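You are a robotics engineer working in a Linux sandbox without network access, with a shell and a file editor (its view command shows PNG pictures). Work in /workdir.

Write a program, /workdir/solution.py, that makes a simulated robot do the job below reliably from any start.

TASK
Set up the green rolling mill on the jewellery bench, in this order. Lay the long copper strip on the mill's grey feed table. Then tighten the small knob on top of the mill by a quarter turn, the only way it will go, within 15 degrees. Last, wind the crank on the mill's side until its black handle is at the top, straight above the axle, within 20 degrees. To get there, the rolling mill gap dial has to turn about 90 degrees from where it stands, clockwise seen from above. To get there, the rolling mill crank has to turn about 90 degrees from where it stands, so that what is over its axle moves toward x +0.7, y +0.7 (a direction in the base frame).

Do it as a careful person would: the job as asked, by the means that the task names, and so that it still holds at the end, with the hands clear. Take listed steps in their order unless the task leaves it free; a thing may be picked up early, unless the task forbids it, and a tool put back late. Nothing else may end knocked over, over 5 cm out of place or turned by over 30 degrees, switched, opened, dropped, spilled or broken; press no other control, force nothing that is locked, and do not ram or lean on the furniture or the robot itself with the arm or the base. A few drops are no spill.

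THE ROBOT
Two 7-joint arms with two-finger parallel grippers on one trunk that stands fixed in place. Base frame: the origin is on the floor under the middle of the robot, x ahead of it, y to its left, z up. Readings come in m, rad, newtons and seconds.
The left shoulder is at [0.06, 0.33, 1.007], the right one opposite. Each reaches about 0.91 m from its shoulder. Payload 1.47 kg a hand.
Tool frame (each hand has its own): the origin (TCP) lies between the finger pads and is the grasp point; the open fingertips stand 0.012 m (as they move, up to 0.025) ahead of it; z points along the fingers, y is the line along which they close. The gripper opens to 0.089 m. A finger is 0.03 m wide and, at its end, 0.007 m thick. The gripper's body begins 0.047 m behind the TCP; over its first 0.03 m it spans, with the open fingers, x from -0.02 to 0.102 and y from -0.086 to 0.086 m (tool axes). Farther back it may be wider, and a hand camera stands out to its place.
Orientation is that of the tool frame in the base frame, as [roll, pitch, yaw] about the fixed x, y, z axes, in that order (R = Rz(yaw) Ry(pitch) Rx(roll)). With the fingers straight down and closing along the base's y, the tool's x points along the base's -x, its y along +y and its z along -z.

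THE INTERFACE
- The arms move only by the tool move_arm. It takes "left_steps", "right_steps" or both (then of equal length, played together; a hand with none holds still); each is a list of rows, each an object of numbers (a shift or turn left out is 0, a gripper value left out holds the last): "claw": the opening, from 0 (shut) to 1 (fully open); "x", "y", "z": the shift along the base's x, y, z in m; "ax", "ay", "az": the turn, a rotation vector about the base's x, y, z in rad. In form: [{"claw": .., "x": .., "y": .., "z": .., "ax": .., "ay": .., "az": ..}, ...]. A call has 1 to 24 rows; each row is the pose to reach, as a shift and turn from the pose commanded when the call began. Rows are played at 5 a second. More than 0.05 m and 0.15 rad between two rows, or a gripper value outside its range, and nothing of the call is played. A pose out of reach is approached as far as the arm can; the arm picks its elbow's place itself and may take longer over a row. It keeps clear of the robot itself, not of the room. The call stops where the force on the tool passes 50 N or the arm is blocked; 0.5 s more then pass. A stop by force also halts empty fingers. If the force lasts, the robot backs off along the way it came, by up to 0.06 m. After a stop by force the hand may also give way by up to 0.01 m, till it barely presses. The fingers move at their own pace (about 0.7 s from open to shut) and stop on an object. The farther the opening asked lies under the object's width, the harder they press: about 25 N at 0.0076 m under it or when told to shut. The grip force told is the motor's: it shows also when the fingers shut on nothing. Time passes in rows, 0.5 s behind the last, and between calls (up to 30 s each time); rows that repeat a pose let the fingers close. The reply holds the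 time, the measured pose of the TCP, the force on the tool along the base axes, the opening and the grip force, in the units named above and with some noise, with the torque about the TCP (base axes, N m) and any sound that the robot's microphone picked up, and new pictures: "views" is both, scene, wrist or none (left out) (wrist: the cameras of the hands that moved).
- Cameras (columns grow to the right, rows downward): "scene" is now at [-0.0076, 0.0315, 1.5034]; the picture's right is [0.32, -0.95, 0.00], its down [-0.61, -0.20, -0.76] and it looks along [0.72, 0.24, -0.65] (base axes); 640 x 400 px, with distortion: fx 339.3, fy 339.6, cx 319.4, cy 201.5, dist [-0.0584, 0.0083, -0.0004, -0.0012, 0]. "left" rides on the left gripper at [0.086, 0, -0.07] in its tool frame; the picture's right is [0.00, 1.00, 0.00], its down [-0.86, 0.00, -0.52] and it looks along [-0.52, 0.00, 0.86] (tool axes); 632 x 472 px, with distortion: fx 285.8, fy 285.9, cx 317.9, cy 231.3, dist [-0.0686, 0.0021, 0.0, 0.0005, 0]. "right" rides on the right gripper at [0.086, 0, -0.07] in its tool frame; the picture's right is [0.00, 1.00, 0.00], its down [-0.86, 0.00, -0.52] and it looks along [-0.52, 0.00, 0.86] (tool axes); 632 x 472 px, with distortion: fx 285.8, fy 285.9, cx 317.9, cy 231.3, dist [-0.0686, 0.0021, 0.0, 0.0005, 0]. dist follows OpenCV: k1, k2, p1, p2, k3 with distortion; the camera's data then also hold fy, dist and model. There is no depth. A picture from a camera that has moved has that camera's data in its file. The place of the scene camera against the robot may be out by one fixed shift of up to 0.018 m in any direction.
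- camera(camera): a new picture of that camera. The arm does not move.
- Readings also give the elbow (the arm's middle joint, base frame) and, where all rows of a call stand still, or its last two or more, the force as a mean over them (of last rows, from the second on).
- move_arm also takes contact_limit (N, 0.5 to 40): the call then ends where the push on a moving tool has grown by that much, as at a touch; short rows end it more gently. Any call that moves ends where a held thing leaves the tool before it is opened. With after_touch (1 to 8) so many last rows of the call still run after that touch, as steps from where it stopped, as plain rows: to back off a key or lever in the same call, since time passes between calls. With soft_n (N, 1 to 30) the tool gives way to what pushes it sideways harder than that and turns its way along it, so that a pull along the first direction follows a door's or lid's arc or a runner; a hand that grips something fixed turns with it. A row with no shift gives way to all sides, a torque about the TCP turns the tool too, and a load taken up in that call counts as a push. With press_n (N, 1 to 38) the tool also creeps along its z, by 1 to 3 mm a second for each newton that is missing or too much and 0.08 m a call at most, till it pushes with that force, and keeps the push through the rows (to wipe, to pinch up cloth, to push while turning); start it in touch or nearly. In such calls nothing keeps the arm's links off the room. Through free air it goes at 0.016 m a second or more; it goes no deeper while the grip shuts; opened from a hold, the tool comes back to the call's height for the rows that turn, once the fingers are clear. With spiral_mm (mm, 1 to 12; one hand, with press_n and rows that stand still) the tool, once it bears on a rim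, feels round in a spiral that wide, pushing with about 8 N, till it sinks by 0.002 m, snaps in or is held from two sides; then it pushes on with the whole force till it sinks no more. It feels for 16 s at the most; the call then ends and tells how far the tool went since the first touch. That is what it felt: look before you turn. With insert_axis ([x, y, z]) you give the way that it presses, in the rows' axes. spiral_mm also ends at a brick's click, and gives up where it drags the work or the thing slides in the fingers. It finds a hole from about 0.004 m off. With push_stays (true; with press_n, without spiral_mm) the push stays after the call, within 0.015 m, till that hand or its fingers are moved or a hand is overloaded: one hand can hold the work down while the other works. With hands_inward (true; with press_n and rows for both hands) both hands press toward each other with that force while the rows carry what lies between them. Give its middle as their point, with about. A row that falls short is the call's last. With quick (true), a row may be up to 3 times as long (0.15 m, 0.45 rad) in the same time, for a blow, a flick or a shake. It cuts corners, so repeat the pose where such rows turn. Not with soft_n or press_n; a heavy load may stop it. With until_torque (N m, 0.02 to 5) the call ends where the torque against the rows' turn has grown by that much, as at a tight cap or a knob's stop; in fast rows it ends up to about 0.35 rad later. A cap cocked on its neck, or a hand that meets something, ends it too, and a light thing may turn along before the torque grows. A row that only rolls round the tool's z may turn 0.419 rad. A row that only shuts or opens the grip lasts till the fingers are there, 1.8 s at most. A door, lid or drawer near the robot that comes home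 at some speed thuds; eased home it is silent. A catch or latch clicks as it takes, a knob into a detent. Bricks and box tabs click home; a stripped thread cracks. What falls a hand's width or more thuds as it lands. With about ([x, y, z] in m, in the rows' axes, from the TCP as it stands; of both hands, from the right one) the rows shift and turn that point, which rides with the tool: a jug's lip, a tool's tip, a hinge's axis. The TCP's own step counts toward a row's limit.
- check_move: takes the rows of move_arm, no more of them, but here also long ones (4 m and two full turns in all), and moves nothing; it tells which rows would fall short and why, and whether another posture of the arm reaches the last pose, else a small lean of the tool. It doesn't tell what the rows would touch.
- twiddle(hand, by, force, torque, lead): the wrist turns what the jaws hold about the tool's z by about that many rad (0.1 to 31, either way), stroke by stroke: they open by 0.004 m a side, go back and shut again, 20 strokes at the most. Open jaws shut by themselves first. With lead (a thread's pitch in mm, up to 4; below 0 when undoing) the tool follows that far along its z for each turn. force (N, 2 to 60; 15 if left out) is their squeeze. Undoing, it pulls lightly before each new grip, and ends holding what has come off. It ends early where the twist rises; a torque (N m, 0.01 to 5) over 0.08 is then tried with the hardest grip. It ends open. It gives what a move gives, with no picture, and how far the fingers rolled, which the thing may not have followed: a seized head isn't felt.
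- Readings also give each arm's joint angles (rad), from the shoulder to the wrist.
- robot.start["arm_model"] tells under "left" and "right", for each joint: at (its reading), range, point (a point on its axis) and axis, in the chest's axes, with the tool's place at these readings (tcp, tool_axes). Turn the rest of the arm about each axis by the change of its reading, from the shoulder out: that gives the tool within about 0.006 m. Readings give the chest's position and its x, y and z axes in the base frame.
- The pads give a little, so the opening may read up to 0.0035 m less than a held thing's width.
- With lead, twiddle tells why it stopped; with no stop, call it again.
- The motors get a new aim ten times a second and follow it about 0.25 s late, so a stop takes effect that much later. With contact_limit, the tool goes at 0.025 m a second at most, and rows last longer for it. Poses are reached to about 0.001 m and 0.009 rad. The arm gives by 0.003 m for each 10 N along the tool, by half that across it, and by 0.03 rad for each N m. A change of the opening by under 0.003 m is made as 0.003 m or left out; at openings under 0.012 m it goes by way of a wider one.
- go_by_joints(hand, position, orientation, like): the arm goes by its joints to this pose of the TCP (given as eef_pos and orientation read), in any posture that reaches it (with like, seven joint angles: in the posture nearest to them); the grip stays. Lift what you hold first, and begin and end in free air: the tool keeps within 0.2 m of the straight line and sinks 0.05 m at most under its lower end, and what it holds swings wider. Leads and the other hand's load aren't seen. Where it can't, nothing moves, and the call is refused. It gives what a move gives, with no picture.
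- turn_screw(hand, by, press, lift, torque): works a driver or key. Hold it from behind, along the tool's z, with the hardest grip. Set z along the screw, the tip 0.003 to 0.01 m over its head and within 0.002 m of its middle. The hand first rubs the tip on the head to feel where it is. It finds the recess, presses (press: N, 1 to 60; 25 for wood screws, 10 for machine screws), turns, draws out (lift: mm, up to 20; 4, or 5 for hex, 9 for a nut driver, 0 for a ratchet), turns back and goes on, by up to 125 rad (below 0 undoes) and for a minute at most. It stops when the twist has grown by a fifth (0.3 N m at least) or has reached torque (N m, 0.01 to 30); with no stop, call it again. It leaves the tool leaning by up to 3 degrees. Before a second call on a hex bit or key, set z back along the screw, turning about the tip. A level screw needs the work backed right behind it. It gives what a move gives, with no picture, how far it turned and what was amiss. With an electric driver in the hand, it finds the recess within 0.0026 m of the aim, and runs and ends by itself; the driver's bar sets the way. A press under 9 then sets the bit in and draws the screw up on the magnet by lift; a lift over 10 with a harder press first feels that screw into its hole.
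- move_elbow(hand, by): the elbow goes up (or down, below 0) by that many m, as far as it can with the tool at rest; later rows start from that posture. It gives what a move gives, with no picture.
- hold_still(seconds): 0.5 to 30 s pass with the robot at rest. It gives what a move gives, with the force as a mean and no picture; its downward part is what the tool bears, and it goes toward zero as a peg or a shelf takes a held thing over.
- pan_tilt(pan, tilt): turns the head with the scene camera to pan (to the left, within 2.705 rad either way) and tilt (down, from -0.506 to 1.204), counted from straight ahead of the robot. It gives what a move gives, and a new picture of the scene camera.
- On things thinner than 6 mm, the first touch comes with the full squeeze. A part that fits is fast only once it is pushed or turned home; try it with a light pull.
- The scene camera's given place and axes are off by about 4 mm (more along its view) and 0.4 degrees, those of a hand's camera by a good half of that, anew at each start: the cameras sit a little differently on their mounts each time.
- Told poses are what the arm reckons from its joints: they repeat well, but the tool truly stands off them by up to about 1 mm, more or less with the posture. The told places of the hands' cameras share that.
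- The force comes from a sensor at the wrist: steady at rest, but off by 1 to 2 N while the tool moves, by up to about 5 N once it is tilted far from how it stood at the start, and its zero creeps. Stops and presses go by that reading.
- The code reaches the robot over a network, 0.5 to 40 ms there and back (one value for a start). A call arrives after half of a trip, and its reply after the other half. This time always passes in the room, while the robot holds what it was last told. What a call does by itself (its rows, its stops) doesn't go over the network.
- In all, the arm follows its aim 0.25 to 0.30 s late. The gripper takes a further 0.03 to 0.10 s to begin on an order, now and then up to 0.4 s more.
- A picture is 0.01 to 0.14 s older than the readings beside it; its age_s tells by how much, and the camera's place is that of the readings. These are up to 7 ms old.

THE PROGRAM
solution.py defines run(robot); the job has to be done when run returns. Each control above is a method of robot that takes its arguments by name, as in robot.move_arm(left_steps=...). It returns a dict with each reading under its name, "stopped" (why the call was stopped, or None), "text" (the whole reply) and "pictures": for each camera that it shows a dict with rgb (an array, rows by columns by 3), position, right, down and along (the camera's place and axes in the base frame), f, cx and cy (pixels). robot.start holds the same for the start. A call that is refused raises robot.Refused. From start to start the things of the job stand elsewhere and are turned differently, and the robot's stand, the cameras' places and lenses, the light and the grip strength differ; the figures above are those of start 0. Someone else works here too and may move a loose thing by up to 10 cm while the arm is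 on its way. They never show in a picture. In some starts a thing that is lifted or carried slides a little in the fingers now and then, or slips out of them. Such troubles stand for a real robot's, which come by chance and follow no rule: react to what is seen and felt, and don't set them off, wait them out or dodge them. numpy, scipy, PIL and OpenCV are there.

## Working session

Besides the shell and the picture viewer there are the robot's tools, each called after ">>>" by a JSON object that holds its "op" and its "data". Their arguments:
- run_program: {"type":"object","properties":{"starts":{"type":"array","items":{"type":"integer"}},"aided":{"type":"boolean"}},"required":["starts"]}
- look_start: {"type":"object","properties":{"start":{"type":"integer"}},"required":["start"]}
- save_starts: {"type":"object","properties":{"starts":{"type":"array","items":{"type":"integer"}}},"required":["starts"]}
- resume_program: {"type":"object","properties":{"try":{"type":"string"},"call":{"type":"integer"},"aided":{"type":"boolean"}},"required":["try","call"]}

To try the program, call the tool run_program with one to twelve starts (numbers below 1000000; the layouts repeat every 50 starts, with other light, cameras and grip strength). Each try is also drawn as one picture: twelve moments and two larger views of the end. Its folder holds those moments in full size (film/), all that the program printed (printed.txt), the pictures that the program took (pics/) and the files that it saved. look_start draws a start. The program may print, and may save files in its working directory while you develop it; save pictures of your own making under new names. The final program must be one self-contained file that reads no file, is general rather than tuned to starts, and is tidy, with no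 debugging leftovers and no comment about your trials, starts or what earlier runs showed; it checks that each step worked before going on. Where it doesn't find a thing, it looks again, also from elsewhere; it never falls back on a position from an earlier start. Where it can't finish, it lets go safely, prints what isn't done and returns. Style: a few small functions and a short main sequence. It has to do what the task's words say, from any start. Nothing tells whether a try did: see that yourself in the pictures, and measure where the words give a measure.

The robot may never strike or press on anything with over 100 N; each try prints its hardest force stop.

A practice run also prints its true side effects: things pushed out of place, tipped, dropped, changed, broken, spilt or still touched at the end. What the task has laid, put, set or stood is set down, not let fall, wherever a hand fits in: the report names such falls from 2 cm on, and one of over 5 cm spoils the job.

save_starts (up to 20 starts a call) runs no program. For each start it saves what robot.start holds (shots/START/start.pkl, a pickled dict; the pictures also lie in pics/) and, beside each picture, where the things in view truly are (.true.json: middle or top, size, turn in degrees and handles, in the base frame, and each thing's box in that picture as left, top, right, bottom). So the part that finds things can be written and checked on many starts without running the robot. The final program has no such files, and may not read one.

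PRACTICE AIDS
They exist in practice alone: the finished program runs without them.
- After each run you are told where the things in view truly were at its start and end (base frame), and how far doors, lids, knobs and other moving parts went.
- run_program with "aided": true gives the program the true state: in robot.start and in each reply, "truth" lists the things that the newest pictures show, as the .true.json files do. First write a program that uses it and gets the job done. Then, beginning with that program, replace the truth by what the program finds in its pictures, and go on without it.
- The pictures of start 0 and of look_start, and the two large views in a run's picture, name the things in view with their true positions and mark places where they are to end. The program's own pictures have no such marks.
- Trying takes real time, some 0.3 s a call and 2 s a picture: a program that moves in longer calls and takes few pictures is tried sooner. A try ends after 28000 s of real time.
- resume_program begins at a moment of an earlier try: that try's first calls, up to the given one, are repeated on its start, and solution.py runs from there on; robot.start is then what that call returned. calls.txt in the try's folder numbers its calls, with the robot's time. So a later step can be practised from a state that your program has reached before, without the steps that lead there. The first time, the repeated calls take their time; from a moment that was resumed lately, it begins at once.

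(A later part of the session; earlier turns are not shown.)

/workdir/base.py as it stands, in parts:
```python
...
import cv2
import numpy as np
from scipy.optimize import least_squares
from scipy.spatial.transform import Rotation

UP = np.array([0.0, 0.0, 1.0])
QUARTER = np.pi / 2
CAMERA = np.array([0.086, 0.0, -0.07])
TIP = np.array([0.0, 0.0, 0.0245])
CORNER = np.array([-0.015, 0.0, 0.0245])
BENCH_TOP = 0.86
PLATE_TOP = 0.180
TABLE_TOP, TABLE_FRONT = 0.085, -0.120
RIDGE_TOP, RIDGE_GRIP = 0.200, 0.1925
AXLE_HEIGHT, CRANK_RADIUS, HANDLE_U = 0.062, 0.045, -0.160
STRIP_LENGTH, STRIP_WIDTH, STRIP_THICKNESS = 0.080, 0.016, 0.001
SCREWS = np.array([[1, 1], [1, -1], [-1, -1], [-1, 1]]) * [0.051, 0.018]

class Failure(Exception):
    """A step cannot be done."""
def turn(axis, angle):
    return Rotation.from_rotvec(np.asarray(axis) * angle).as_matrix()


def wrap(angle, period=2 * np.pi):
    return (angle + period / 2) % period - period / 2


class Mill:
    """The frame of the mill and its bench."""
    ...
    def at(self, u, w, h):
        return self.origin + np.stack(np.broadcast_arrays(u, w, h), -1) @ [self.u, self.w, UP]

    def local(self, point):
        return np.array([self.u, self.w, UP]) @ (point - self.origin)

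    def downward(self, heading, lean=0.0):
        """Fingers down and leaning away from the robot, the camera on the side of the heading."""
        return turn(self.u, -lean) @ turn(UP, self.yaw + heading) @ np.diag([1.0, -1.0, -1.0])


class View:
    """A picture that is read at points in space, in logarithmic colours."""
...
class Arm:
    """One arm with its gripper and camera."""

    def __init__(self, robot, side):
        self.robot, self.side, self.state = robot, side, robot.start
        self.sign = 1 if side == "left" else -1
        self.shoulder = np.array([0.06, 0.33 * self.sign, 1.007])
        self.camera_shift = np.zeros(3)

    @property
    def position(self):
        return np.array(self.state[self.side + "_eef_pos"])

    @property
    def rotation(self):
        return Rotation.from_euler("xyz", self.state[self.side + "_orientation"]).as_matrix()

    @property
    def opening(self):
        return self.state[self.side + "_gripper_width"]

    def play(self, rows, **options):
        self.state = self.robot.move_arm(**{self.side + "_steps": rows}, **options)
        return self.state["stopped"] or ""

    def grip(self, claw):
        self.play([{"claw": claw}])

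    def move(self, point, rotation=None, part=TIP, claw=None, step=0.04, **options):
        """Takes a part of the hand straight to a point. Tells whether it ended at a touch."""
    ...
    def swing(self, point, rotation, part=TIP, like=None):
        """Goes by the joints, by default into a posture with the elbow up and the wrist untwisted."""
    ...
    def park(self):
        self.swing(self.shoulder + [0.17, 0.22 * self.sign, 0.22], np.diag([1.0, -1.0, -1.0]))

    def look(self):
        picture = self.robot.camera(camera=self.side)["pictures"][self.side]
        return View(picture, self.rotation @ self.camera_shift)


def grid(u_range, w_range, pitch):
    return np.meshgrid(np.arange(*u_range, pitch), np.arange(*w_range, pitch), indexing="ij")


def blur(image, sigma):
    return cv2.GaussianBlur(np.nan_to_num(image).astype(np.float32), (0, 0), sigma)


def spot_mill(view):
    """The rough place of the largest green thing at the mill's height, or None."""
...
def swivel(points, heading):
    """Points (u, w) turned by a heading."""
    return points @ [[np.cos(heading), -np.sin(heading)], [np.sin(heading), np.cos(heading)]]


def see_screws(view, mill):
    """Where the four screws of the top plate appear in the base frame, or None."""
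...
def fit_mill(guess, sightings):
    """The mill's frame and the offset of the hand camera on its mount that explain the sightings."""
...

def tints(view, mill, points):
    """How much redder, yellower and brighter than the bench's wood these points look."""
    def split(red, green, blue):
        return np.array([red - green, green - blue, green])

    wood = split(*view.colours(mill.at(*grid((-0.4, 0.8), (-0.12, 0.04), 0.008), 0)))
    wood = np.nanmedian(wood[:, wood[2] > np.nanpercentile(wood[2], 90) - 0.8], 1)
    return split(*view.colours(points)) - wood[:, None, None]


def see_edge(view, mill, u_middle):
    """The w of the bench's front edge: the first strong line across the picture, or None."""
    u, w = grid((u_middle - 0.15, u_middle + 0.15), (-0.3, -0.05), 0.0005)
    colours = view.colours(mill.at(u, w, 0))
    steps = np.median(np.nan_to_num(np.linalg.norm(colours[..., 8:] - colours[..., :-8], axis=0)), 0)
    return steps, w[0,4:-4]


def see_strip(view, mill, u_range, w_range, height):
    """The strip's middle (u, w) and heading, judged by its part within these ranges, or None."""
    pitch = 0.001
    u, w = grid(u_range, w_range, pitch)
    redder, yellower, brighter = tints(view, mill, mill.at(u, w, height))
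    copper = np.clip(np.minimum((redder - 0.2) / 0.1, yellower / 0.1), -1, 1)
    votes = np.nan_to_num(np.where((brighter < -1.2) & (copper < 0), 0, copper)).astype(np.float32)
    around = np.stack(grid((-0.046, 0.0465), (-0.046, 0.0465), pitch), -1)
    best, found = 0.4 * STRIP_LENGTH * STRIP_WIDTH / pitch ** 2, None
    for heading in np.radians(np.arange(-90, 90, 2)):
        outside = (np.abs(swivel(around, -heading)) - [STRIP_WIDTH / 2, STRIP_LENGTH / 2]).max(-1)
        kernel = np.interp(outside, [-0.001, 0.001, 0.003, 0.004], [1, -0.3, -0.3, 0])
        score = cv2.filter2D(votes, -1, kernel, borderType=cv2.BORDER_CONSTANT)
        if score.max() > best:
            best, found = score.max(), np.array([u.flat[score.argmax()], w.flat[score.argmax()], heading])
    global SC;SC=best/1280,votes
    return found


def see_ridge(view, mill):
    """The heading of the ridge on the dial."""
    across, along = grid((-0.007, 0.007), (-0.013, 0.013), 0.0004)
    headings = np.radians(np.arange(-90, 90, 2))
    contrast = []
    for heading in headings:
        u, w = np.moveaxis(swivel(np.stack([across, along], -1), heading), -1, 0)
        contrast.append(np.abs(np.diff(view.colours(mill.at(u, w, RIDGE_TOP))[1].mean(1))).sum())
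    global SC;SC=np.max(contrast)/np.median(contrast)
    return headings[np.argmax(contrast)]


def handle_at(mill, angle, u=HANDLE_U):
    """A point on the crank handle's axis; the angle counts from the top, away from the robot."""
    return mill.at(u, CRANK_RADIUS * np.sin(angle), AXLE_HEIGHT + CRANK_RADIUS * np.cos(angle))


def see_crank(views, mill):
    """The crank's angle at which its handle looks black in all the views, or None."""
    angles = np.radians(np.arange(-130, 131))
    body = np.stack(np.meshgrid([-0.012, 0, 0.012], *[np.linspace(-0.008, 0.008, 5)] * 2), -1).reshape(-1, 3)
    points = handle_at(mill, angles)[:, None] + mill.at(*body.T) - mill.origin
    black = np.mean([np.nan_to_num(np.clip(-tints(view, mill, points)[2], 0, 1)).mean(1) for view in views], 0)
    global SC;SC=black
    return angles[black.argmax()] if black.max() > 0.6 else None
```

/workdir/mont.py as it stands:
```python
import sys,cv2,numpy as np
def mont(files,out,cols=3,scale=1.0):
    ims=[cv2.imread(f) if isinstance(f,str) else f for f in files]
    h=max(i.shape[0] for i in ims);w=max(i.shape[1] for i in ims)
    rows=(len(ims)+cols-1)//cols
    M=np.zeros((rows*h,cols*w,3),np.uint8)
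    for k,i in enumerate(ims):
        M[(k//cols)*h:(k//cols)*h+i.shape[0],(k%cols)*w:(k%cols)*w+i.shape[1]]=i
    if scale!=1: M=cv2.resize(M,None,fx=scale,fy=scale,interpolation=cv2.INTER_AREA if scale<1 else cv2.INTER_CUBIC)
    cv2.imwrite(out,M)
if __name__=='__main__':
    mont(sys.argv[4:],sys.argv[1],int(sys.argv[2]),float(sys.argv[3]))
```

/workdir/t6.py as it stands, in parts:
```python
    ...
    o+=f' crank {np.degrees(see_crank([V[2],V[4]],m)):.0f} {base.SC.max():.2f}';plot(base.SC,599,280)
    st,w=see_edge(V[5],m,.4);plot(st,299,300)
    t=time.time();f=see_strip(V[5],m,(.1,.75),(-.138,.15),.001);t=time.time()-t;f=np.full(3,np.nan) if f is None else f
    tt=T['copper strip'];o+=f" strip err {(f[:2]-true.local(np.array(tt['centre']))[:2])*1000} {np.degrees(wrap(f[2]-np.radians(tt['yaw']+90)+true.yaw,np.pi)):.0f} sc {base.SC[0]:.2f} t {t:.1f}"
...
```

View /workdir/v/b.png

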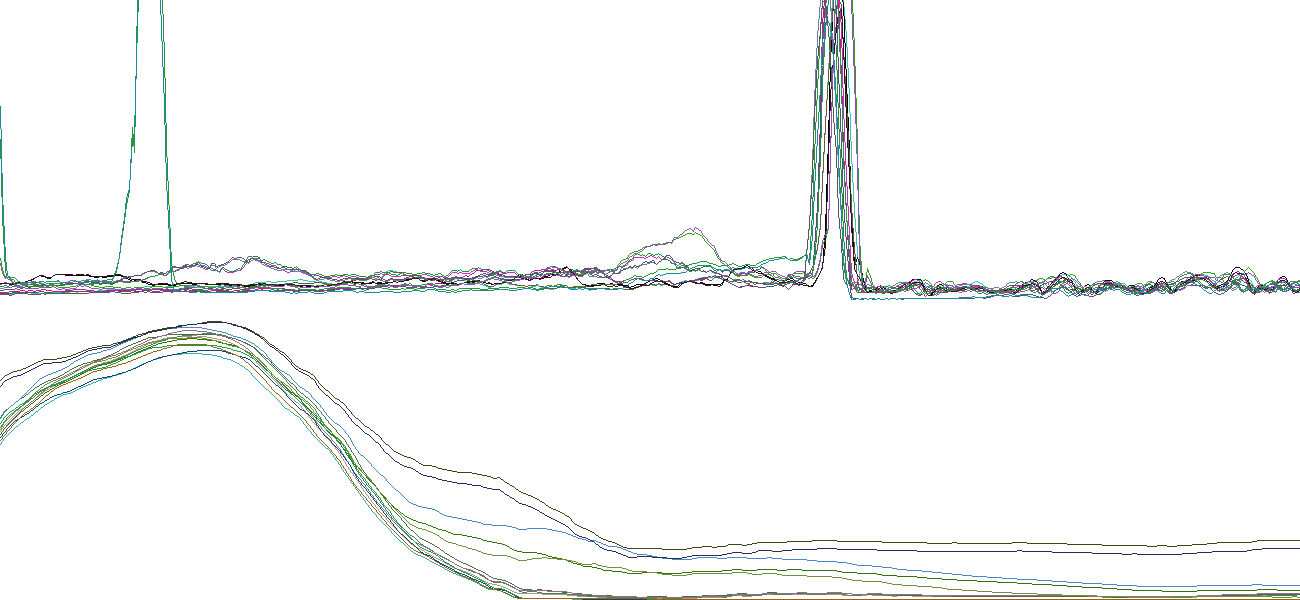

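```bash
cd /workdir && python3 - <<'E'
s=open('base.py').read()
a=s.index('def tints');b=s.index('def see_ridge')
s=s[:a]+'''def tints(view, mill, points):
    """How much redder, yellower and brighter than the bench's wood these points look."""
    def split(red, green, blue):
        return np.array([red - green, green - blue, green])

    wood = split(*view.colours(mill.at(*grid((-0.4, 0.8), (-0.12, 0.04), 0.008), 0)))
    wood = np.nanmedian(wood[:, wood[2] > np.nanpercentile(wood[2], 90) - 0.8], 1)
    return split(*view.colours(points)) - np.maximum(wood, PALEST_WOOD)[:, None, None]


def see_edge(view, mill, u_middle):
    """The w of the bench's front edge: the first strong line along the bench, or None."""
    u, w = grid((u_middle - 0.15, u_middle + 0.15), (-0.3, -0.05), 0.0005)
    colours = view.colours(mill.at(u, w, 0))
    steps = np.median(np.nan_to_num(np.linalg.norm(colours[..., 8:] - colours[..., :-8], axis=0)), 0)
    if steps.max() < 0.25:
        return None
    line = np.flatnonzero(steps >= 0.25)[-1] - np.arange(16)
    return np.average(w[0, line + 4], weights=steps[line] ** 4)


def see_strip(view, mill, u_range, w_range, height):
    """The strip's middle (u, w) and heading, judged by its part within these ranges, or None."""
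    pitch = 0.001
    u, w = grid(u_range, w_range, pitch)
    redder, yellower, brighter = tints(view, mill, mill.at(u, w, height + STRIP_THICKNESS))
    copper = np.clip(np.minimum(redder - 0.2, yellower) / 0.1, -1, 1)
    hidden = (brighter < -1.0) & (copper < 0)
    votes = np.nan_to_num(np.where(hidden, 0, copper)).astype(np.float32)
    around = np.stack(grid((-0.046, 0.0465), (-0.046, 0.0465), pitch), -1)
    best, found = 0.35 * STRIP_LENGTH * STRIP_WIDTH / pitch ** 2, None
    for heading in np.radians(np.arange(-90, 90, 2)):
        outside = (np.abs(swivel(around, -heading)) - [STRIP_WIDTH / 2, STRIP_LENGTH / 2]).max(-1) / pitch
        body, rim = np.interp(outside, [-1, 1], [1, 0]), np.interp(outside, [1, 2, 5, 6], [0, 1, 1, 0])
        score = (cv2.filter2D(votes, -1, body, borderType=cv2.BORDER_CONSTANT)
                 - cv2.filter2D(np.maximum(votes, 0), -1, rim, borderType=cv2.BORDER_CONSTANT))
        if score.max() > best:
            best, found = score.max(), np.array([u.flat[score.argmax()], w.flat[score.argmax()], heading])
    global SC;SC=best/1280,votes #D
    return found


def see_clutter(view, mill, edge, strip):
    """Places (u, w) on the bench that are out of sight or hold something other than the strip."""
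    u, w = grid((0.0, 0.8), (edge + 0.006, 0.2), 0.002)
    redder, yellower, brighter = tints(view, mill, mill.at(u, w, 0))
    bare = (np.hypot(blur(redder, 1), blur(yellower, 1)) < 0.45) & (brighter > -1.0)
    places = np.stack([u, w], -1)[~bare]
    return places[(np.abs(swivel(places - strip[:2], -strip[2])) > [0.015, 0.048]).any(1)]


'''+s[b:]
s=s.replace("np.median(contrast)\n","np.median(contrast) #D\n").replace("global SC;SC=black\n","global SC;SC=black #D\n")
s=s.replace("import numpy as np\nfrom scipy.optimize import least_squares\n","import numpy as np\nfrom scipy.optimize import least_squares\nfrom scipy.spatial import cKDTree\n")
s=s.replace("SCREWS = np","PALEST_WOOD = np.array([0.22, 0.36, 0.0])\nSCREWS = np")
s=s.replace('''    def look(self):
''','''    def face(self, point, rotation, distance):
        """Opens the hand, points its camera at a point from that far away, and looks."""
        self.move(point, rotation, CAMERA + distance * SIGHT, claw=1.0)
        return self.look()

    def look(self):
''')
s=s.replace("TIP = np","SIGHT = np.array([-0.34, 0.0, 0.94])\nTIP = np")
open('base.py','w').write(s)
E
cat > steps.py <<'E'


def find_mill(robot, left, right):
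    """The mill's frame and the arm next to it, whose camera is calibrated on the way."""
    for pan in (0.0, 0.5, -0.5):
        place = spot_mill(View(robot.pan_tilt(pan=pan, tilt=0.7)["pictures"]["scene"]))
        if place is not None:
            break
    else:
        raise Failure("the mill is not in sight")
    arm = left if place[1] > 0 else right
    mill, sightings = Mill(*place, np.arctan2(place[1], place[0])), []
    arm.swing(mill.at(0, -0.05, 0.37), mill.downward(0, 0.35), CAMERA)
    for heading, distance in ((0, 0.2), (0, 0.17), (-QUARTER, 0.17), (-0.8, 0.24), (0.5, 0.18), (-0.4, 0.16)):
        view = arm.face(mill.at(0, 0, PLATE_TOP), mill.downward(heading, 0.35), distance)
        screws = see_screws(view, mill)
        if screws is not None:
            sightings.append((arm.rotation, view.position, screws))
            mill, shift = fit_mill(mill, sightings)
        if len(sightings) == 3:
            arm.camera_shift = shift
            dbg('mill', mill, shift) #D
            return mill, arm
    raise Failure("the mill's top plate is not seen clearly")


def survey(arm, mill):
    """Looks along the bench for the strip, the front edge and the other things lying there."""
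    for u, w in ((0.24, -0.10), (0.16, -0.12), (0.42, -0.08), (0.30, -0.13)):
        arm.swing(mill.at(u, w, 0.33), mill.downward(-QUARTER), CAMERA)
        arm.grip(1.0)
        view = arm.look()
        edge = see_edge(view, mill, u + 0.15)
        strip = None if edge is None else see_strip(view, mill, (0.05, 0.8), (edge + 0.002, 0.2), 0)
        dbg('survey', strip, edge) #D
        if strip is not None:
            return strip, edge, see_clutter(view, mill, edge, strip)
    raise Failure("the strip is not in sight")


def same_place(one, other, within):
    return np.linalg.norm(one[:2] - other[:2]) < within and abs(wrap(one[2] - other[2], np.pi)) < within / 0.04


def hover(arm, mill, strip, edge):
    """Holds the fingers spread along the strip until it is seen lying still under them.

    Returns the strip (None if it is gone), the hand's heading and the edge as seen from there.
    """
    heading = np.arctan2(mill.u @ arm.rotation[:, 0], mill.w @ arm.rotation[:, 0])
    for looks in range(12):
        u, w, along = strip
        before, heading = heading, heading + wrap(along + QUARTER - heading, np.pi)
        if abs(heading) > 2.0:
            heading -= np.sign(heading) * np.pi
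            arm.move(mill.at(u, w, 0.08), mill.downward((before + heading) / 2))
        arm.move(mill.at(u, w, 0.05), mill.downward(heading), claw=SPREAD)
        view = arm.look()
        near_edge = see_edge(view, mill, u)
        if near_edge is not None and abs(near_edge - edge) < 0.008:
            edge = near_edge
        seen = see_strip(view, mill, (u - 0.15, u + 0.15), (edge + 0.002, w + 0.15), 0)
        dbg('hover', seen, near_edge) #D
        if seen is None or same_place(seen, strip, 0.003):
            return seen, heading, edge
        strip = seen
    return None, heading, edge


def drag(arm, start, shift, claw, force, spin=0.0):
    """Presses the fingertips on the strip at a point, slides and spins it, and lifts off."""
    arm.move(start + 0.008 * UP, claw=claw)
    if not arm.move(start - 0.008 * UP, contact_limit=2):
        raise Failure("the fingers find nothing to press on")
    dbg('touch', arm) #D
    press = {"press_n": force, "insert_axis": [0, 0, -1]} if arm.rotation[2, 2] > -0.99 else {"press_n": force}
    arm.play([{}] * 3, **press)
    arm.move(arm.tip + shift, turn(UP, spin) @ arm.rotation, step=0.012, **press)
    dbg('slid', arm) #D
    arm.move(arm.tip + 0.03 * UP)


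def free_spot(strip, w, clutter):
    """The place at this w, as near to the mill as can be, where the strip can be slid and turned."""
    distance = cKDTree(clutter).query
    ends = np.concatenate([swivel(np.array([[0, -0.033], [0, 0.033]]), strip[2] * k) for k in (0, 0.5, 1)])

    def cost(u):
        way = np.linspace(strip[:2], (u, w), 15)[:, None] + ends
        return np.maximum(0.028 - distance(way)[0], 0).sum() + 0.05 * u

    return np.array([min(np.arange(0.2, 0.6, 0.005), key=cost), w])


def slide_to_edge(arm, mill):
    """Slides the strip until it points at the robot with one end out over the bench's edge."""
    strip = None
    for _ in range(16):
        if strip is None:
            strip, edge, clutter = survey(arm, mill)
        strip, heading, edge = hover(arm, mill, strip, edge)
        if strip is None:
            arm.move(arm.tip + 0.12 * UP)
            continue
        u, w, along = strip
        spot, inside = free_spot(strip, edge + 0.055, clutter), w - edge
        dbg('plan', spot, inside) #D
        if abs(along) > (0.13 if inside > 0.045 else 0.22) or abs(u - spot[0]) > 0.025 or inside > 0.075:
            spin = np.clip(-1.25 * along, max(-1.1, -2.0 - heading), min(1.1, 2.0 - heading))
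            drag(arm, mill.at(u, w, STRIP_THICKNESS), mill.at(*spot, 0) - mill.at(u, w, 0), SPREAD, 7, spin)
            strip = np.r_[spot, along + 0.7 * spin]
        elif inside > INSIDE + 0.003:
            hold = strip[:2] + swivel(np.array([0, 0.017]), along)
            drag(arm, mill.at(*hold, STRIP_THICKNESS), (INSIDE - inside) * mill.w, 0.0, 5)
            strip = np.array([u, edge + INSIDE, along])
        else:
            return strip, edge
    raise Failure("the strip does not slide to the bench's edge")


def touch_edge(arm, mill, edge_point):
    """Feels for an edge with the fingers' corner and stands off it a little."""
    if not arm.move(edge_point + 0.01 * mill.w, part=CORNER, contact_limit=2.5):
        raise Failure("the fingers do not find the edge")
    dbg('edge', arm, mill.local(arm.position + arm.rotation @ CORNER)) #D
    arm.move(arm.tip - 0.002 * mill.w)


def pick_up(left, right, mill, strip, edge):
    """Pinches the strip's overhanging end while the left camera watches. Tells whether it is held."""
    def watch(height):
        return see_strip(left.look(), mill, (u - 0.1, u + 0.1), (edge + 0.002, edge + 0.12), height)

    u = strip[0] + (edge - 0.015 - strip[1]) * np.tan(strip[2]) + 0.003
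    level = turn(UP, mill.yaw + PICK_HEADING) @ [[0, 0, 1], [1, 0, 0], [0, 1, 0]]
    left.move(left.tip + 0.1 * UP, claw=1.0)
    left.move(mill.at(u + 0.15, -0.06, 0.33), mill.downward(0, 0.26), CAMERA)
    right.swing(mill.at(u - 0.1, edge - 0.06, 0.14), level, CORNER, LEVEL_POSTURE)
    right.move(mill.at(u - 0.06, edge - 0.04, 0.0015), level, CORNER, claw=0.3)
    right.move(mill.at(u, edge - 0.012, 0.0015), level, CORNER)
    touch_edge(right, mill, mill.at(u, edge, 0.0015))
    seen = watch(0)
    dbg('watch', seen) #D
    if seen is not None and same_place(seen, strip, 0.008):
        right.grip(0.0)
        dbg('grip', right) #D
        right.move(right.tip + 0.015 * UP, step=0.01)
        right.move(mill.at(u, edge + 0.025, 0.04), level, CORNER, step=0.02)
        dbg('held', watch(0.04), right) #D
        if right.opening > 0.0005:
            return True
    right.move(mill.at(u - 0.05, edge - 0.06, right.tip[2] - BENCH_TOP), part=CORNER)
    withdraw(right, mill)
    return False


def withdraw(arm, mill):
    arm.move(arm.tip + 0.16 * UP)
    arm.park()


def set_down(arm, mill):
    """Carries the held strip to the feed table and lets go of it there, its end still overhanging."""
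    for u, w, height in ((0.15, -0.115, 0.04), (0.10, -0.13, TABLE_TOP + 0.013), (0.003, -0.13, TABLE_TOP + 0.013)):
        arm.move(mill.at(u, w, height), part=CORNER, step=0.025)
        dbg('carry', arm) #D
    arm.robot.camera(camera='scene');arm.look() #D
    arm.move(mill.at(0.003, TABLE_FRONT - 0.01, TABLE_TOP + 0.003), part=CORNER)
    touch_edge(arm, mill, mill.at(0.003, TABLE_FRONT, TABLE_TOP + 0.003))
    arm.move(arm.tip - 0.006 * UP, contact_limit=1.5)
    dbg('down', arm) #D
    arm.grip(0.25)
    arm.move(arm.tip - 0.06 * mill.w, step=0.02)
    withdraw(arm, mill)


def strip_on_table(arm, mill):
    """The strip's place on the feed table, or None."""
    for heading, lean in ((-QUARTER, 0.4), (-0.5, 0.6)):
        view = arm.face(mill.at(0, -0.08, TABLE_TOP), mill.downward(heading, lean), 0.22)
        strip = see_strip(view, mill, (-0.05, 0.05), (TABLE_FRONT + 0.002, -0.01), TABLE_TOP)
        dbg('table', strip) #D
        if strip is not None:
            return strip
    return None


def push_home(arm, mill):
    """Slides the strip wholly onto the feed table. Tells whether it lies there."""
    arm.swing(mill.at(0, -0.14, 0.25), mill.downward(-QUARTER, 0.4))
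    for _ in range(4):
        strip = strip_on_table(arm, mill)
        if strip is None:
            return False
        u, w, along = strip
        if w > TABLE_FRONT + STRIP_LENGTH / 2 + 0.002 and abs(u) < 0.015:
            return True
        hold = strip[:2] + swivel(np.array([0, max(TABLE_FRONT + 0.012 - w, -0.03)]), along)
        start = mill.at(*hold, TABLE_TOP + STRIP_THICKNESS + 0.003)
        arm.move(start + 0.04 * UP, mill.downward(-QUARTER, 0.45), claw=0.0)
        drag(arm, start, mill.at(0, STRIP_HOME, 0) - mill.at(u, w, 0), 0.0, 4)
    raise Failure("the strip does not slide onto the feed table")


def lay_strip(left, right, near, mill):
    if near is right:
        right.park()
    for _ in range(4):
        if pick_up(left, right, mill, *slide_to_edge(left, mill)):
            set_down(right, mill)
            if near is right:
                left.park()
            if push_home(near, mill):
                return
            near.park()
    raise Failure("the strip could not be brought to the feed table")


def turn_dial(arm, mill):
    """Turns the dial a quarter turn clockwise by its ridge."""
    def ridge():
        return see_ridge(arm.face(mill.at(0, 0, RIDGE_TOP), mill.downward(0, 0.35), 0.16), mill)

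    arm.move(mill.at(0, -0.12, 0.26))
    point, heading = mill.at(0, 0, RIDGE_GRIP), ridge()
    goal = heading - QUARTER
    for _ in range(3):
        dbg('ridge', np.degrees(heading), SC) #D
        rotation = turn(UP, heading) @ mill.downward(0, 0.26)
        arm.move(point, rotation, TIP + [0, 0, 0.035], claw=0.4)
        arm.move(point, step=0.01)
        arm.grip(0.0)
        dbg('dialgrip', arm) #D
        if arm.opening > 0.004:
            for angle in np.linspace(0, goal - heading, 4)[1:]:
                arm.move(point, turn(UP, angle) @ rotation)
                dbg('dial', arm) #D
        arm.grip(0.4)
        arm.move(point, part=TIP + [0, 0, 0.05])
        heading = goal + wrap(ridge() - goal - QUARTER / 2, np.pi) + QUARTER / 2
        dbg('ridge', np.degrees(heading), SC) #D
        if abs(heading - goal) < np.radians(7):
            return
    raise Failure("the dial does not follow the hand")


def crank_angle(arm, mill):
    """Looks at the crank from two sides."""
    for u, height in ((0.0, 0.35), (-0.08, 0.33)):
        views = []
        for w in (0.0, -0.12):
            arm.move(mill.at(u, w, height), mill.downward(0, 0.26), CAMERA, claw=1.0)
            views.append(arm.look())
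        angle = see_crank(views, mill)
        dbg('crank', angle and np.degrees(angle), SC.max()) #D
        if angle is not None:
            return angle
    raise Failure("the crank's handle is not in sight")


def wind_crank(arm, mill):
    """Leads the handle to the top between loosely closed fingers."""
    slant = 0.45 * (mill.local(arm.shoulder)[0] - HANDLE_U)
    rotation = turn(mill.u, -QUARTER / 2) @ turn(mill.w, -slant) @ mill.downward(-QUARTER)
    fork, above = np.array([0, 0, 0.006]), mill.at(-0.13, -0.08, 0.24)
    angle = crank_angle(arm, mill)
    for _ in range(3):
        arm.move(above, rotation, fork, claw=0.55)
        arm.move(handle_at(mill, angle), part=fork + [0, 0, 0.06])
        arm.move(handle_at(mill, angle), part=fork, step=0.015)
        arm.grip(0.0)
        dbg('crankgrip', arm) #D
        if arm.opening > 0.015:
            arm.grip(0.26)
            for between in np.linspace(angle, 0, 7)[1:]:
                arm.move(handle_at(mill, between), rotation, fork, step=0.006)
                dbg('wind', arm) #D
        arm.grip(0.55)
        arm.move(arm.position - 0.08 * rotation[:, 2], part=np.zeros(3))
        arm.move(above, part=fork)
        angle = crank_angle(arm, mill)
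        if abs(angle) < np.radians(10):
            return
    raise Failure("the crank does not stay at the top")


def run(robot):
    dbg('init', robot) #D
    left, right = Arm(robot, "left"), Arm(robot, "right")
    try:
        for arm in sorted((left, right), key=lambda arm: -arm.sign * arm.position[1]):
            arm.park()
        mill, near = find_mill(robot, left, right)
        lay_strip(left, right, near, mill)
        turn_dial(near, mill)
        wind_crank(near, mill)
        near.park()
        dbg('DONE') #D
    except (Failure, robot.Refused) as trouble:
        import traceback;traceback.print_exc() #D
        print("Not done:", trouble)
E
python3 - <<'E'
s=open('/workdir/base.py').read()
s=s.replace('''    @property
    def opening''','''    @property
    def tip(self):
        return self.position + self.rotation @ TIP

    @property
    def opening''')
s=s.replace("PALEST_WOOD = np","SPREAD, INSIDE, STRIP_HOME = 0.6, 0.011, -0.068\nPICK_HEADING, LEVEL_POSTURE = np.radians(55), [0.3, 0.7, 0.5, 2.0, 2.2, 1.0, 1.7]\nPALEST_WOOD = np")
open('/workdir/base.py','w').write(s)
E
cat > dbg.py <<'E'


G={}
def dbg(tag,*a):
    if tag=='init':
        G['f']=open('log.txt','w',buffering=1);r=a[0];G['n']=0;G['last']=r.start;G['T']={t['name']:t for t in r.start.get('truth',[])}
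        class Wrap:
            pass
        for name in ('move_arm','camera','go_by_joints','pan_tilt','hold_still'):
            def mk(f,name):
                def g(**k):
                    x=f(**k);G['n']+=1;G['last']=x
                    for t in x.get('truth',[]):G['T'][t['name']]=t
                    if x['stopped'] and 'as much as' not in x['stopped']:print('   STOP',x['time'],x['stopped'][:150],file=G['f'])
                    for w in ('thud','click','sound','heard'):
                        if w in x['text']:i=x['text'].index(w);print('   SOUND',x['text'][max(0,i-60):i+80].replace('\n',' '),file=G['f']);break
                    return x
                return g
            setattr(r,name,mk(getattr(r,name),name))
        return
    o=[]
    for x in a:
        if isinstance(x,Mill):
            G['m']=x;o.append(f'{x.origin.round(4)} {np.degrees(x.yaw):.2f}')
        elif isinstance(x,Arm):
            o.append(f"{x.side} tip {(G['m'].local(x.tip)*1000).round(1).tolist()} F {x.state[x.side+'_wrist_force']} w {x.opening} q {np.round(x.state[x.side+'_joint angles'],2).tolist()}")
        elif isinstance(x,np.ndarray) and len(x)==3 and tag not in('mill','edge'):
            o.append(f'({x[0]*1000:.0f} {x[1]*1000:.0f} {np.degrees(x[2]):.0f}) sc {SC[0]:.2f}')
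        elif isinstance(x,np.ndarray):o.append(str((x*1000).round(1)))
        else:o.append(str(None if x is None else round(float(x),4)))
    if tag in('survey','hover','watch','held','table') and 'copper strip' in G['T']:
        t=G['T']['copper strip'];c=G['m'].local(np.array(t['centre']))*1000
        o.append(f"TRUE ({c[0]:.0f} {c[1]:.0f} {np.degrees(wrap(np.radians(t['yaw']+90)-G['m'].yaw,np.pi)):.0f}) h {c[2]:.0f} tilt {t['tilt']}")
    print(G['n'],G['last']['time'],tag,*o,file=G['f'])
    if tag=='DONE':print('DONE')
E
cat base.py steps.py dbg.py > solution.py; sed -i 's/st,w=see_edge(V\[5\],m,.4);plot(st,299,300)/o+=f" edge {see_edge(V[5],m,.4):.4f}"/; s/(-.138,.15),.001)/(-.138,.15),0)/' t6.py; python3 t6.py | cut -c1-200
```

```text
1 0 sh [-1.8 -1.4  5.3] ridge 0(16.6) 0(10.4) crank -91 0.94 edge -0.1395 strip err [2.2 0.9] 0 sc 0.51 t 1.1
1 3 sh [-2.3  0.2  3.6] ridge 0(17.4) 0(11.1) crank -92 0.93 edge -0.1409 strip err [3. 0.] 1 sc 0.80 t 1.1
1 7 sh [0.1 1.2 4.3] ridge 0(16.0) 0(11.2) crank -88 0.95 edge -0.1395 strip err [-0.5 -0.2] 0 sc 0.90 t 1.1
1 10 sh [ 0.1 -0.5 -3.4] ridge 0(13.9) 0(9.6) crank -89 0.95 edge -0.1406 strip err [nan nan] nan sc 0.35 t 1.0
1 12 sh [-3.5 -1.7  3.9] ridge 0(16.8) 0(16.0) crank -87 0.99 edge -0.1385 strip err [0. 2.] 0 sc 0.80 t 1.0
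1 13 sh [ 0.7  2.7 -0.3] ridge 0(12.5) 2(9.3) crank -92 0.96 edge -0.1421 strip err [nan nan] nan sc 0.35 t 1.1
1 14 sh [ 0.7 -2.4 -5.5] ridge 0(17.3) 2(10.3) crank -91 0.97 edge -0.1416 strip err [ 0. -2.] 0 sc 0.77 t 1.1
1.7 0 sh [-1.8 -1.4  5.3] ridge 0(16.2) 0(11.3) crank -91 0.88 edge -0.1398 strip err [nan nan] nan sc 0.35 t 1.1
1.7 3 sh [-2.3  0.2  3.6] ridge 0(17.4) 0(11.1) crank -92 0.93 edge -0.1410 strip err [nan nan] nan sc 0.35 t 1.1
1.7 7 sh [0.1 1.2 4.3] ridge 0(15.5) 0(11.9) crank -89 0.89 edge -0.1395 strip err [-0.5 -0.2] 0 sc 0.89 t 1.1
1.7 10 sh [ 0.1 -0.5 -3.4] ridge 0(14.5) 0(10.3) crank -92 0.91 edge -0.1407 strip err [nan nan] nan sc 0.35 t 1.2
1.7 12 sh [-3.5 -1.7  3.9] ridge 0(17.2) 0(13.8) crank -87 0.99 edge -0.1385 strip err [0. 2.] 0 sc 0.53 t 1.1
1.7 13 sh [ 0.7  2.7 -0.3] ridge 0(12.5) 0(10.6) crank -91 0.91 edge -0.1422 strip err [nan nan] nan sc 0.35 t 1.1
1.7 14 sh [ 0.7 -2.4 -5.4] ridge 0(15.1) 0(9.9) crank -91 0.93 edge -0.1416 strip err [nan nan] nan sc 0.35 t 1.0
```

>>> {"op": "run_program", "data": {"starts": [5,3], "aided": true}}

```text
start 5: the program crashed; ended at 15 s after 10 calls; force stops 0; side effects: none; picture: runs/013_start5/film.png
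truly, at the start (base frame, m): copper strip middle [0.354, 0.679, 0.861], turned -146.0 degrees; rolling mill feed table top [0.682, 0.229, 0.945], turned -45.0 degrees; rolling mill gap dial middle [0.728, 0.276, 1.047], turned to 0.0 degrees (shut 0.0, open 210.0); rolling mill crank middle [0.804, 0.157, 0.922], turned to 90.0 degrees (shut 0.0, open 360.0)
truly, at the end (base frame, m): copper strip middle [0.354, 0.679, 0.861], turned -146.0 degrees; rolling mill feed table top [0.682, 0.229, 0.945], turned -45.0 degrees; rolling mill gap dial middle [0.728, 0.276, 1.047], turned to 0.0 degrees (shut 0.0, open 210.0); rolling mill crank middle [0.804, 0.157, 0.922], turned to 90.0 degrees (shut 0.0, open 360.0); upper roller bearings middle [0.728, 0.276, 0.968], slid to -0.0002 (shut 0.0, open 0.001); upper mill roller middle [0.728, 0.276, 0.968], turned to 30.0 degrees (shut 0.0, open 360.0); lower mill roller middle [0.728, 0.276, 0.923], turned to -30.0 degrees (shut 0.0, open 360.0); resin bottle middle [0.75, 0.509, 0.91], turned -45.0 degrees; nylon jaw pliers jaw middle [0.512, 0.425, 0.865], turned to 0.0 degrees (shut 0.0, open 24.0); wire reel middle [0.948, 0.254, 0.871], turned 45.0 degrees; nylon jaw pliers middle [0.498, 0.449, 0.865], turned 57.0 degrees; copper offcut middle [0.933, 0.353, 0.861], turned -147.0 degrees; resin pendant middle [0.594, 0.523, 0.863], turned -45.0 degrees; work lamp switch middle [0.824, 0.548, 0.891], slid to -0.0 (shut 0.0, open 0.002); thread tension dial middle [0.277, -0.843, 0.998], turned to 90.0 degrees (shut 0.0, open 180.0); bench work lamp middle [0.826, 0.566, 1.086], turned -45.0 degrees
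truly, parts that move: rolling mill gap dial turns from 0 (shut) to 210 (open) degrees: 0 at the start, 0 to 0 on the way, 0 at the end; rolling mill crank turns from 0 (shut) to 360 (open) degrees: 90 at the start, 90 to 90 on the way, 90 at the end; upper roller bearings slides from 0 (shut) to 1 (open) mm: -0.2 at the start, -0.2 to -0.2 on the way, -0.2 at the end; upper mill roller turns from 0 (shut) to 360 (open) degrees: 30 at the start, 30 to 30 on the way, 30 at the end; lower mill roller turns from 0 (shut) to 360 (open) degrees: -30 at the start, -30 to -30 on the way, -30 at the end; nylon jaw pliers jaw turns from 0 (shut) to 24 (open) degrees: 0 at the start, 0 to 0 on the way, 0 at the end; bangle drawer slides from 0 (shut) to 332 (open) mm: 0 at the start, 0 to 0 on the way, 0 at the end; work lamp switch slides from 0 (shut) to 2 (open) mm: -0 at the start, -0 to -0 on the way, -0 at the end
Traceback (most recent call last):
  File "solution.py", line 593, in run
    mill, near = find_mill(robot, left, right)
                 ~~~~~~~~~^^^^^^^^^^^^^^^^^^^^
  File "solution.py", line 322, in find_mill
    dbg('mill', mill, shift) #D
    ~~~^^^^^^^^^^^^^^^^^^^^^
  File "solution.py", line 635, in dbg
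    print(G['n'],G['last']['time'],tag,*o,file=G['f'])
                 ~~~~~~~~~^^^^^^^^
KeyError: 'time'

start 3: the program crashed; ended at 15 s after 10 calls; force stops 0; side effects: none; picture: runs/013_start3/film.png
truly, at the start (base frame, m): copper strip middle [0.693, 0.124, 0.861], turned 81.0 degrees; rolling mill feed table top [0.594, -0.27, 0.945], turned -90.0 degrees; rolling mill gap dial middle [0.66, -0.27, 1.047], turned to 0.0 degrees (shut 0.0, open 210.0); rolling mill crank middle [0.629, -0.407, 0.922], turned to 90.0 degrees (shut 0.0, open 360.0)
truly, at the end (base frame, m): copper strip middle [0.693, 0.124, 0.861], turned 81.0 degrees; rolling mill feed table top [0.594, -0.27, 0.945], turned -90.0 degrees; rolling mill gap dial middle [0.66, -0.27, 1.047], turned to 0.0 degrees (shut 0.0, open 210.0); rolling mill crank middle [0.629, -0.407, 0.922], turned to 90.0 degrees (shut 0.0, open 360.0); upper roller bearings middle [0.66, -0.27, 0.968], slid to -0.0002 (shut 0.0, open 0.001); upper mill roller middle [0.66, -0.27, 0.968], turned to 30.0 degrees (shut 0.0, open 360.0); lower mill roller middle [0.66, -0.27, 0.923], turned to -30.0 degrees (shut 0.0, open 360.0); copper offcut middle [0.7, -0.13, 0.861], turned 9.0 degrees; copper offcut middle [0.755, -0.16, 0.861], turned 6.0 degrees; resin bottle middle [0.84, -0.12, 0.91], turned -90.0 degrees; nylon jaw pliers jaw middle [0.613, -0.012, 0.865], turned to 0.0 degrees (shut 0.0, open 24.0); wire reel middle [0.8, -0.44, 0.871], turned 0.0 degrees; nylon jaw pliers middle [0.62, 0.015, 0.865], turned 12.0 degrees; copper offcut middle [0.86, -0.36, 0.861], turned 168.0 degrees; resin pendant middle [0.74, 0.0, 0.863], turned -90.0 degrees; work lamp switch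 middle [0.92, -0.145, 0.891], slid to -0.0 (shut 0.0, open 0.002)
truly, parts that move: rolling mill gap dial turns from 0 (shut) to 210 (open) degrees: 0 at the start, 0 to 0 on the way, 0 at the end; rolling mill crank turns from 0 (shut) to 360 (open) degrees: 90 at the start, 90 to 90 on the way, 90 at the end; upper roller bearings slides from 0 (shut) to 1 (open) mm: -0.2 at the start, -0.2 to -0.2 on the way, -0.2 at the end; upper mill roller turns from 0 (shut) to 360 (open) degrees: 30 at the start, 30 to 30 on the way, 30 at the end; lower mill roller turns from 0 (shut) to 360 (open) degrees: -30 at the start, -30 to -30 on the way, -30 at the end; nylon jaw pliers jaw turns from 0 (shut) to 24 (open) degrees: 0 at the start, 0 to 0 on the way, 0 at the end; bangle drawer slides from 0 (shut) to 332 (open) mm: 0 at the start, 0 to 0 on the way, 0 at the end; coil winder crank turns from 0 (shut) to 360 (open) degrees: -0 at the start, -0 to -0 on the way, -0 at the end
Traceback (most recent call last):
  File "solution.py", line 593, in run
    mill, near = find_mill(robot, left, right)
                 ~~~~~~~~~^^^^^^^^^^^^^^^^^^^^
  File "solution.py", line 322, in find_mill
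    dbg('mill', mill, shift) #D
    ~~~^^^^^^^^^^^^^^^^^^^^^
  File "solution.py", line 635, in dbg
    print(G['n'],G['last']['time'],tag,*o,file=G['f'])
                 ~~~~~~~~~^^^^^^^^
KeyError: 'time'
```

```bash
cd /workdir && sed -i "s/x=f(\*\*k);G\['n'\]+=1;G\['last'\]=x/x=f(**k);G['n']+=1;G['last']=x if 'time' in x else G['last']/" dbg.py && sed -i 's/PALEST_WOOD = np.array(\[0.22, 0.36, 0.0\])/PALEST_WOOD = np.array([0.12, 0.3, 0.0])/' base.py && cat base.py steps.py dbg.py > solution.py; python3 t6.py | cut -c1-200 | grep '^1.7' | sed 's/.*edge//'
```

```text
 -0.1395 strip err [-0.5 -0.2] 0 sc 0.94 t 1.1
 -0.1398 strip err [nan nan] nan sc 0.35 t 1.1
 -0.1410 strip err [3. 1.] 1 sc 0.69 t 1.1
 -0.1395 strip err [ 0.5 -0.2] 0 sc 0.95 t 1.1
 -0.1407 strip err [283.9 135.5] 10 sc 0.38 t 1.1
 -0.1385 strip err [0. 2.] 0 sc 0.83 t 1.1
 -0.1422 strip err [252.9 105.8] 27 sc 0.44 t 1.0
 -0.1416 strip err [89. 55.] -90 sc 0.37 t 1.0
```

>>> {"op": "run_program", "data": {"starts": [5,3], "aided": true}}

```text
start 5: the program ran to its end; ended at 181 s after 122 calls; force stops 0; side effects: none; picture: runs/014_start5/film.png
truly, at the start (base frame, m): copper strip middle [0.354, 0.679, 0.861], turned -146.0 degrees; rolling mill feed table top [0.682, 0.229, 0.945], turned -45.0 degrees; rolling mill gap dial middle [0.728, 0.276, 1.047], turned to 0.0 degrees (shut 0.0, open 210.0); rolling mill crank middle [0.804, 0.157, 0.922], turned to 90.0 degrees (shut 0.0, open 360.0)
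truly, at the end (base frame, m): copper strip middle [0.354, 0.679, 0.861], turned -146.0 degrees; rolling mill feed table top [0.682, 0.229, 0.945], turned -45.0 degrees; rolling mill gap dial middle [0.728, 0.276, 1.047], turned to 0.0 degrees (shut 0.0, open 210.0); rolling mill crank middle [0.804, 0.157, 0.922], turned to 90.0 degrees (shut 0.0, open 360.0); steel bench block middle [0.453, 0.707, 0.875], turned -45.0 degrees; rouge bar middle [0.354, 0.848, 0.872], turned 55.0 degrees; brass blank middle [0.516, 0.629, 0.861], turned 45.0 degrees; chasing hammer middle [0.198, 0.802, 0.873], turned 133.0 degrees; buffing motor switch middle [0.451, 0.889, 0.89], slid to -0.0 (shut 0.0, open 0.002); resin pendant middle [0.552, 0.566, 0.863], turned -45.0 degrees; buffing mop middle [0.591, 0.852, 0.975], turned to 0.0 degrees (shut 0.0, open 360.0); wire drawer middle [0.36, 0.713, 0.736], slid to 0.0 (shut 0.0, open 0.332); nylon jaw pliers middle [0.498, 0.449, 0.865], turned 57.0 degrees; resin pendant middle [0.594, 0.523, 0.863], turned -45.0 degrees; nylon jaw pliers jaw middle [0.512, 0.425, 0.865], turned to 0.0 degrees (shut 0.0, open 24.0); resin lamp short cure button middle [0.714, 0.714, 0.947], slid to -0.0 (shut 0.0, open 0.002)
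truly, parts that move: rolling mill gap dial turns from 0 (shut) to 210 (open) degrees: 0 at the start, 0 to 0 on the way, 0 at the end; rolling mill crank turns from 0 (shut) to 360 (open) degrees: 90 at the start, 90 to 90 on the way, 90 at the end; upper roller bearings slides from 0 (shut) to 1 (open) mm: -0.2 at the start, -0.2 to -0.2 on the way, -0.2 at the end; upper mill roller turns from 0 (shut) to 360 (open) degrees: 30 at the start, 30 to 30 on the way, 30 at the end; lower mill roller turns from 0 (shut) to 360 (open) degrees: -30 at the start, -30 to -30 on the way, -30 at the end; nylon jaw pliers jaw turns from 0 (shut) to 24 (open) degrees: 0 at the start, 0 to 0 on the way, 0 at the end; bangle drawer slides from 0 (shut) to 332 (open) mm: 0 at the start, 0 to 0 on the way, 0 at the end; work lamp switch slides from 0 (shut) to 2 (open) mm: -0 at the start, -0 to -0 on the way, -0 at the end
Traceback (most recent call last):
  File "solution.py", line 594, in run
    lay_strip(left, right, near, mill)
    ~~~~~~~~~^^^^^^^^^^^^^^^^^^^^^^^^^
  File "solution.py", line 509, in lay_strip
    if pick_up(left, right, mill, *slide_to_edge(left, mill)):
                                   ~~~~~~~~~~~~~^^^^^^^^^^^^
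  File "solution.py", line 418, in slide_to_edge
    raise Failure("the strip does not slide to the bench's edge")
<run_path>.Failure: the strip does not slide to the bench's edge
Not done: the strip does not slide to the bench's edge

start 3: the program ran to its end; ended at 156 s after 126 calls; force stops 0; side effects: none; picture: runs/014_start3/film.png
truly, at the start (base frame, m): copper strip middle [0.693, 0.124, 0.861], turned 81.0 degrees; rolling mill feed table top [0.594, -0.27, 0.945], turned -90.0 degrees; rolling mill gap dial middle [0.66, -0.27, 1.047], turned to 0.0 degrees (shut 0.0, open 210.0); rolling mill crank middle [0.629, -0.407, 0.922], turned to 90.0 degrees (shut 0.0, open 360.0)
truly, at the end (base frame, m): copper strip middle [0.59, -0.27, 0.946], turned 91.0 degrees; rolling mill feed table top [0.594, -0.27, 0.945], turned -90.0 degrees; rolling mill gap dial middle [0.66, -0.27, 1.047], turned to 90.3 degrees (shut 0.0, open 210.0); rolling mill crank middle [0.66, -0.407, 0.953], turned to 179.1 degrees (shut 0.0, open 360.0); upper roller bearings middle [0.66, -0.27, 0.968], slid to 0.0001 (shut 0.0, open 0.001); upper mill roller middle [0.66, -0.27, 0.968], turned to 59.7 degrees (shut 0.0, open 360.0); lower mill roller middle [0.66, -0.27, 0.923], turned to -59.7 degrees (shut 0.0, open 360.0); copper offcut middle [0.7, -0.13, 0.861], turned 9.0 degrees; wire reel middle [0.8, -0.44, 0.871], turned 0.0 degrees; copper offcut middle [0.755, -0.16, 0.861], turned 6.0 degrees; polishing cloth middle [0.646, -0.65, 0.861], its own corners [[0.571, -0.744, 0.865], [0.745, -0.726, 0.861], [0.724, -0.551, 0.861], [0.547, -0.573, 0.861]], 97% lying open; copper offcut middle [0.73, -0.095, 0.861], turned 0.0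 degrees; nylon jaw pliers jaw middle [0.613, -0.012, 0.865], turned to 0.0 degrees (shut 0.0, open 24.0)
truly, parts that move: rolling mill gap dial turns from 0 (shut) to 210 (open) degrees: 0 at the start, 0 to 90.3 on the way, 90.3 at the end; rolling mill crank turns from 0 (shut) to 360 (open) degrees: 90 at the start, 89.8 to 179.1 on the way, 179.1 at the end; upper roller bearings slides from 0 (shut) to 1 (open) mm: -0.2 at the start, -0.2 to 0.1 on the way, 0.1 at the end; upper mill roller turns from 0 (shut) to 360 (open) degrees: 30 at the start, 29.9 to 59.7 on the way, 59.7 at the end; lower mill roller turns from 0 (shut) to 360 (open) degrees: -30 at the start, -59.7 to -29.9 on the way, -59.7 at the end; nylon jaw pliers jaw turns from 0 (shut) to 24 (open) degrees: 0 at the start, 0 to 0 on the way, 0 at the end; bangle drawer slides from 0 (shut) to 332 (open) mm: 0 at the start, 0 to 0 on the way, 0 at the end; coil winder crank turns from 0 (shut) to 360 (open) degrees: -0 at the start, -0 to -0 on the way, -0 at the end
Traceback (most recent call last):
  File "solution.py", line 596, in run
    wind_crank(near, mill)
    ~~~~~~~~~~^^^^^^^^^^^^
  File "solution.py", line 581, in wind_crank
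    angle = crank_angle(arm, mill)
  File "solution.py", line 558, in crank_angle
    raise Failure("the crank's handle is not in sight")
<run_path>.Failure: the crank's handle is not in sight
Not done: the crank's handle is not in sight
```

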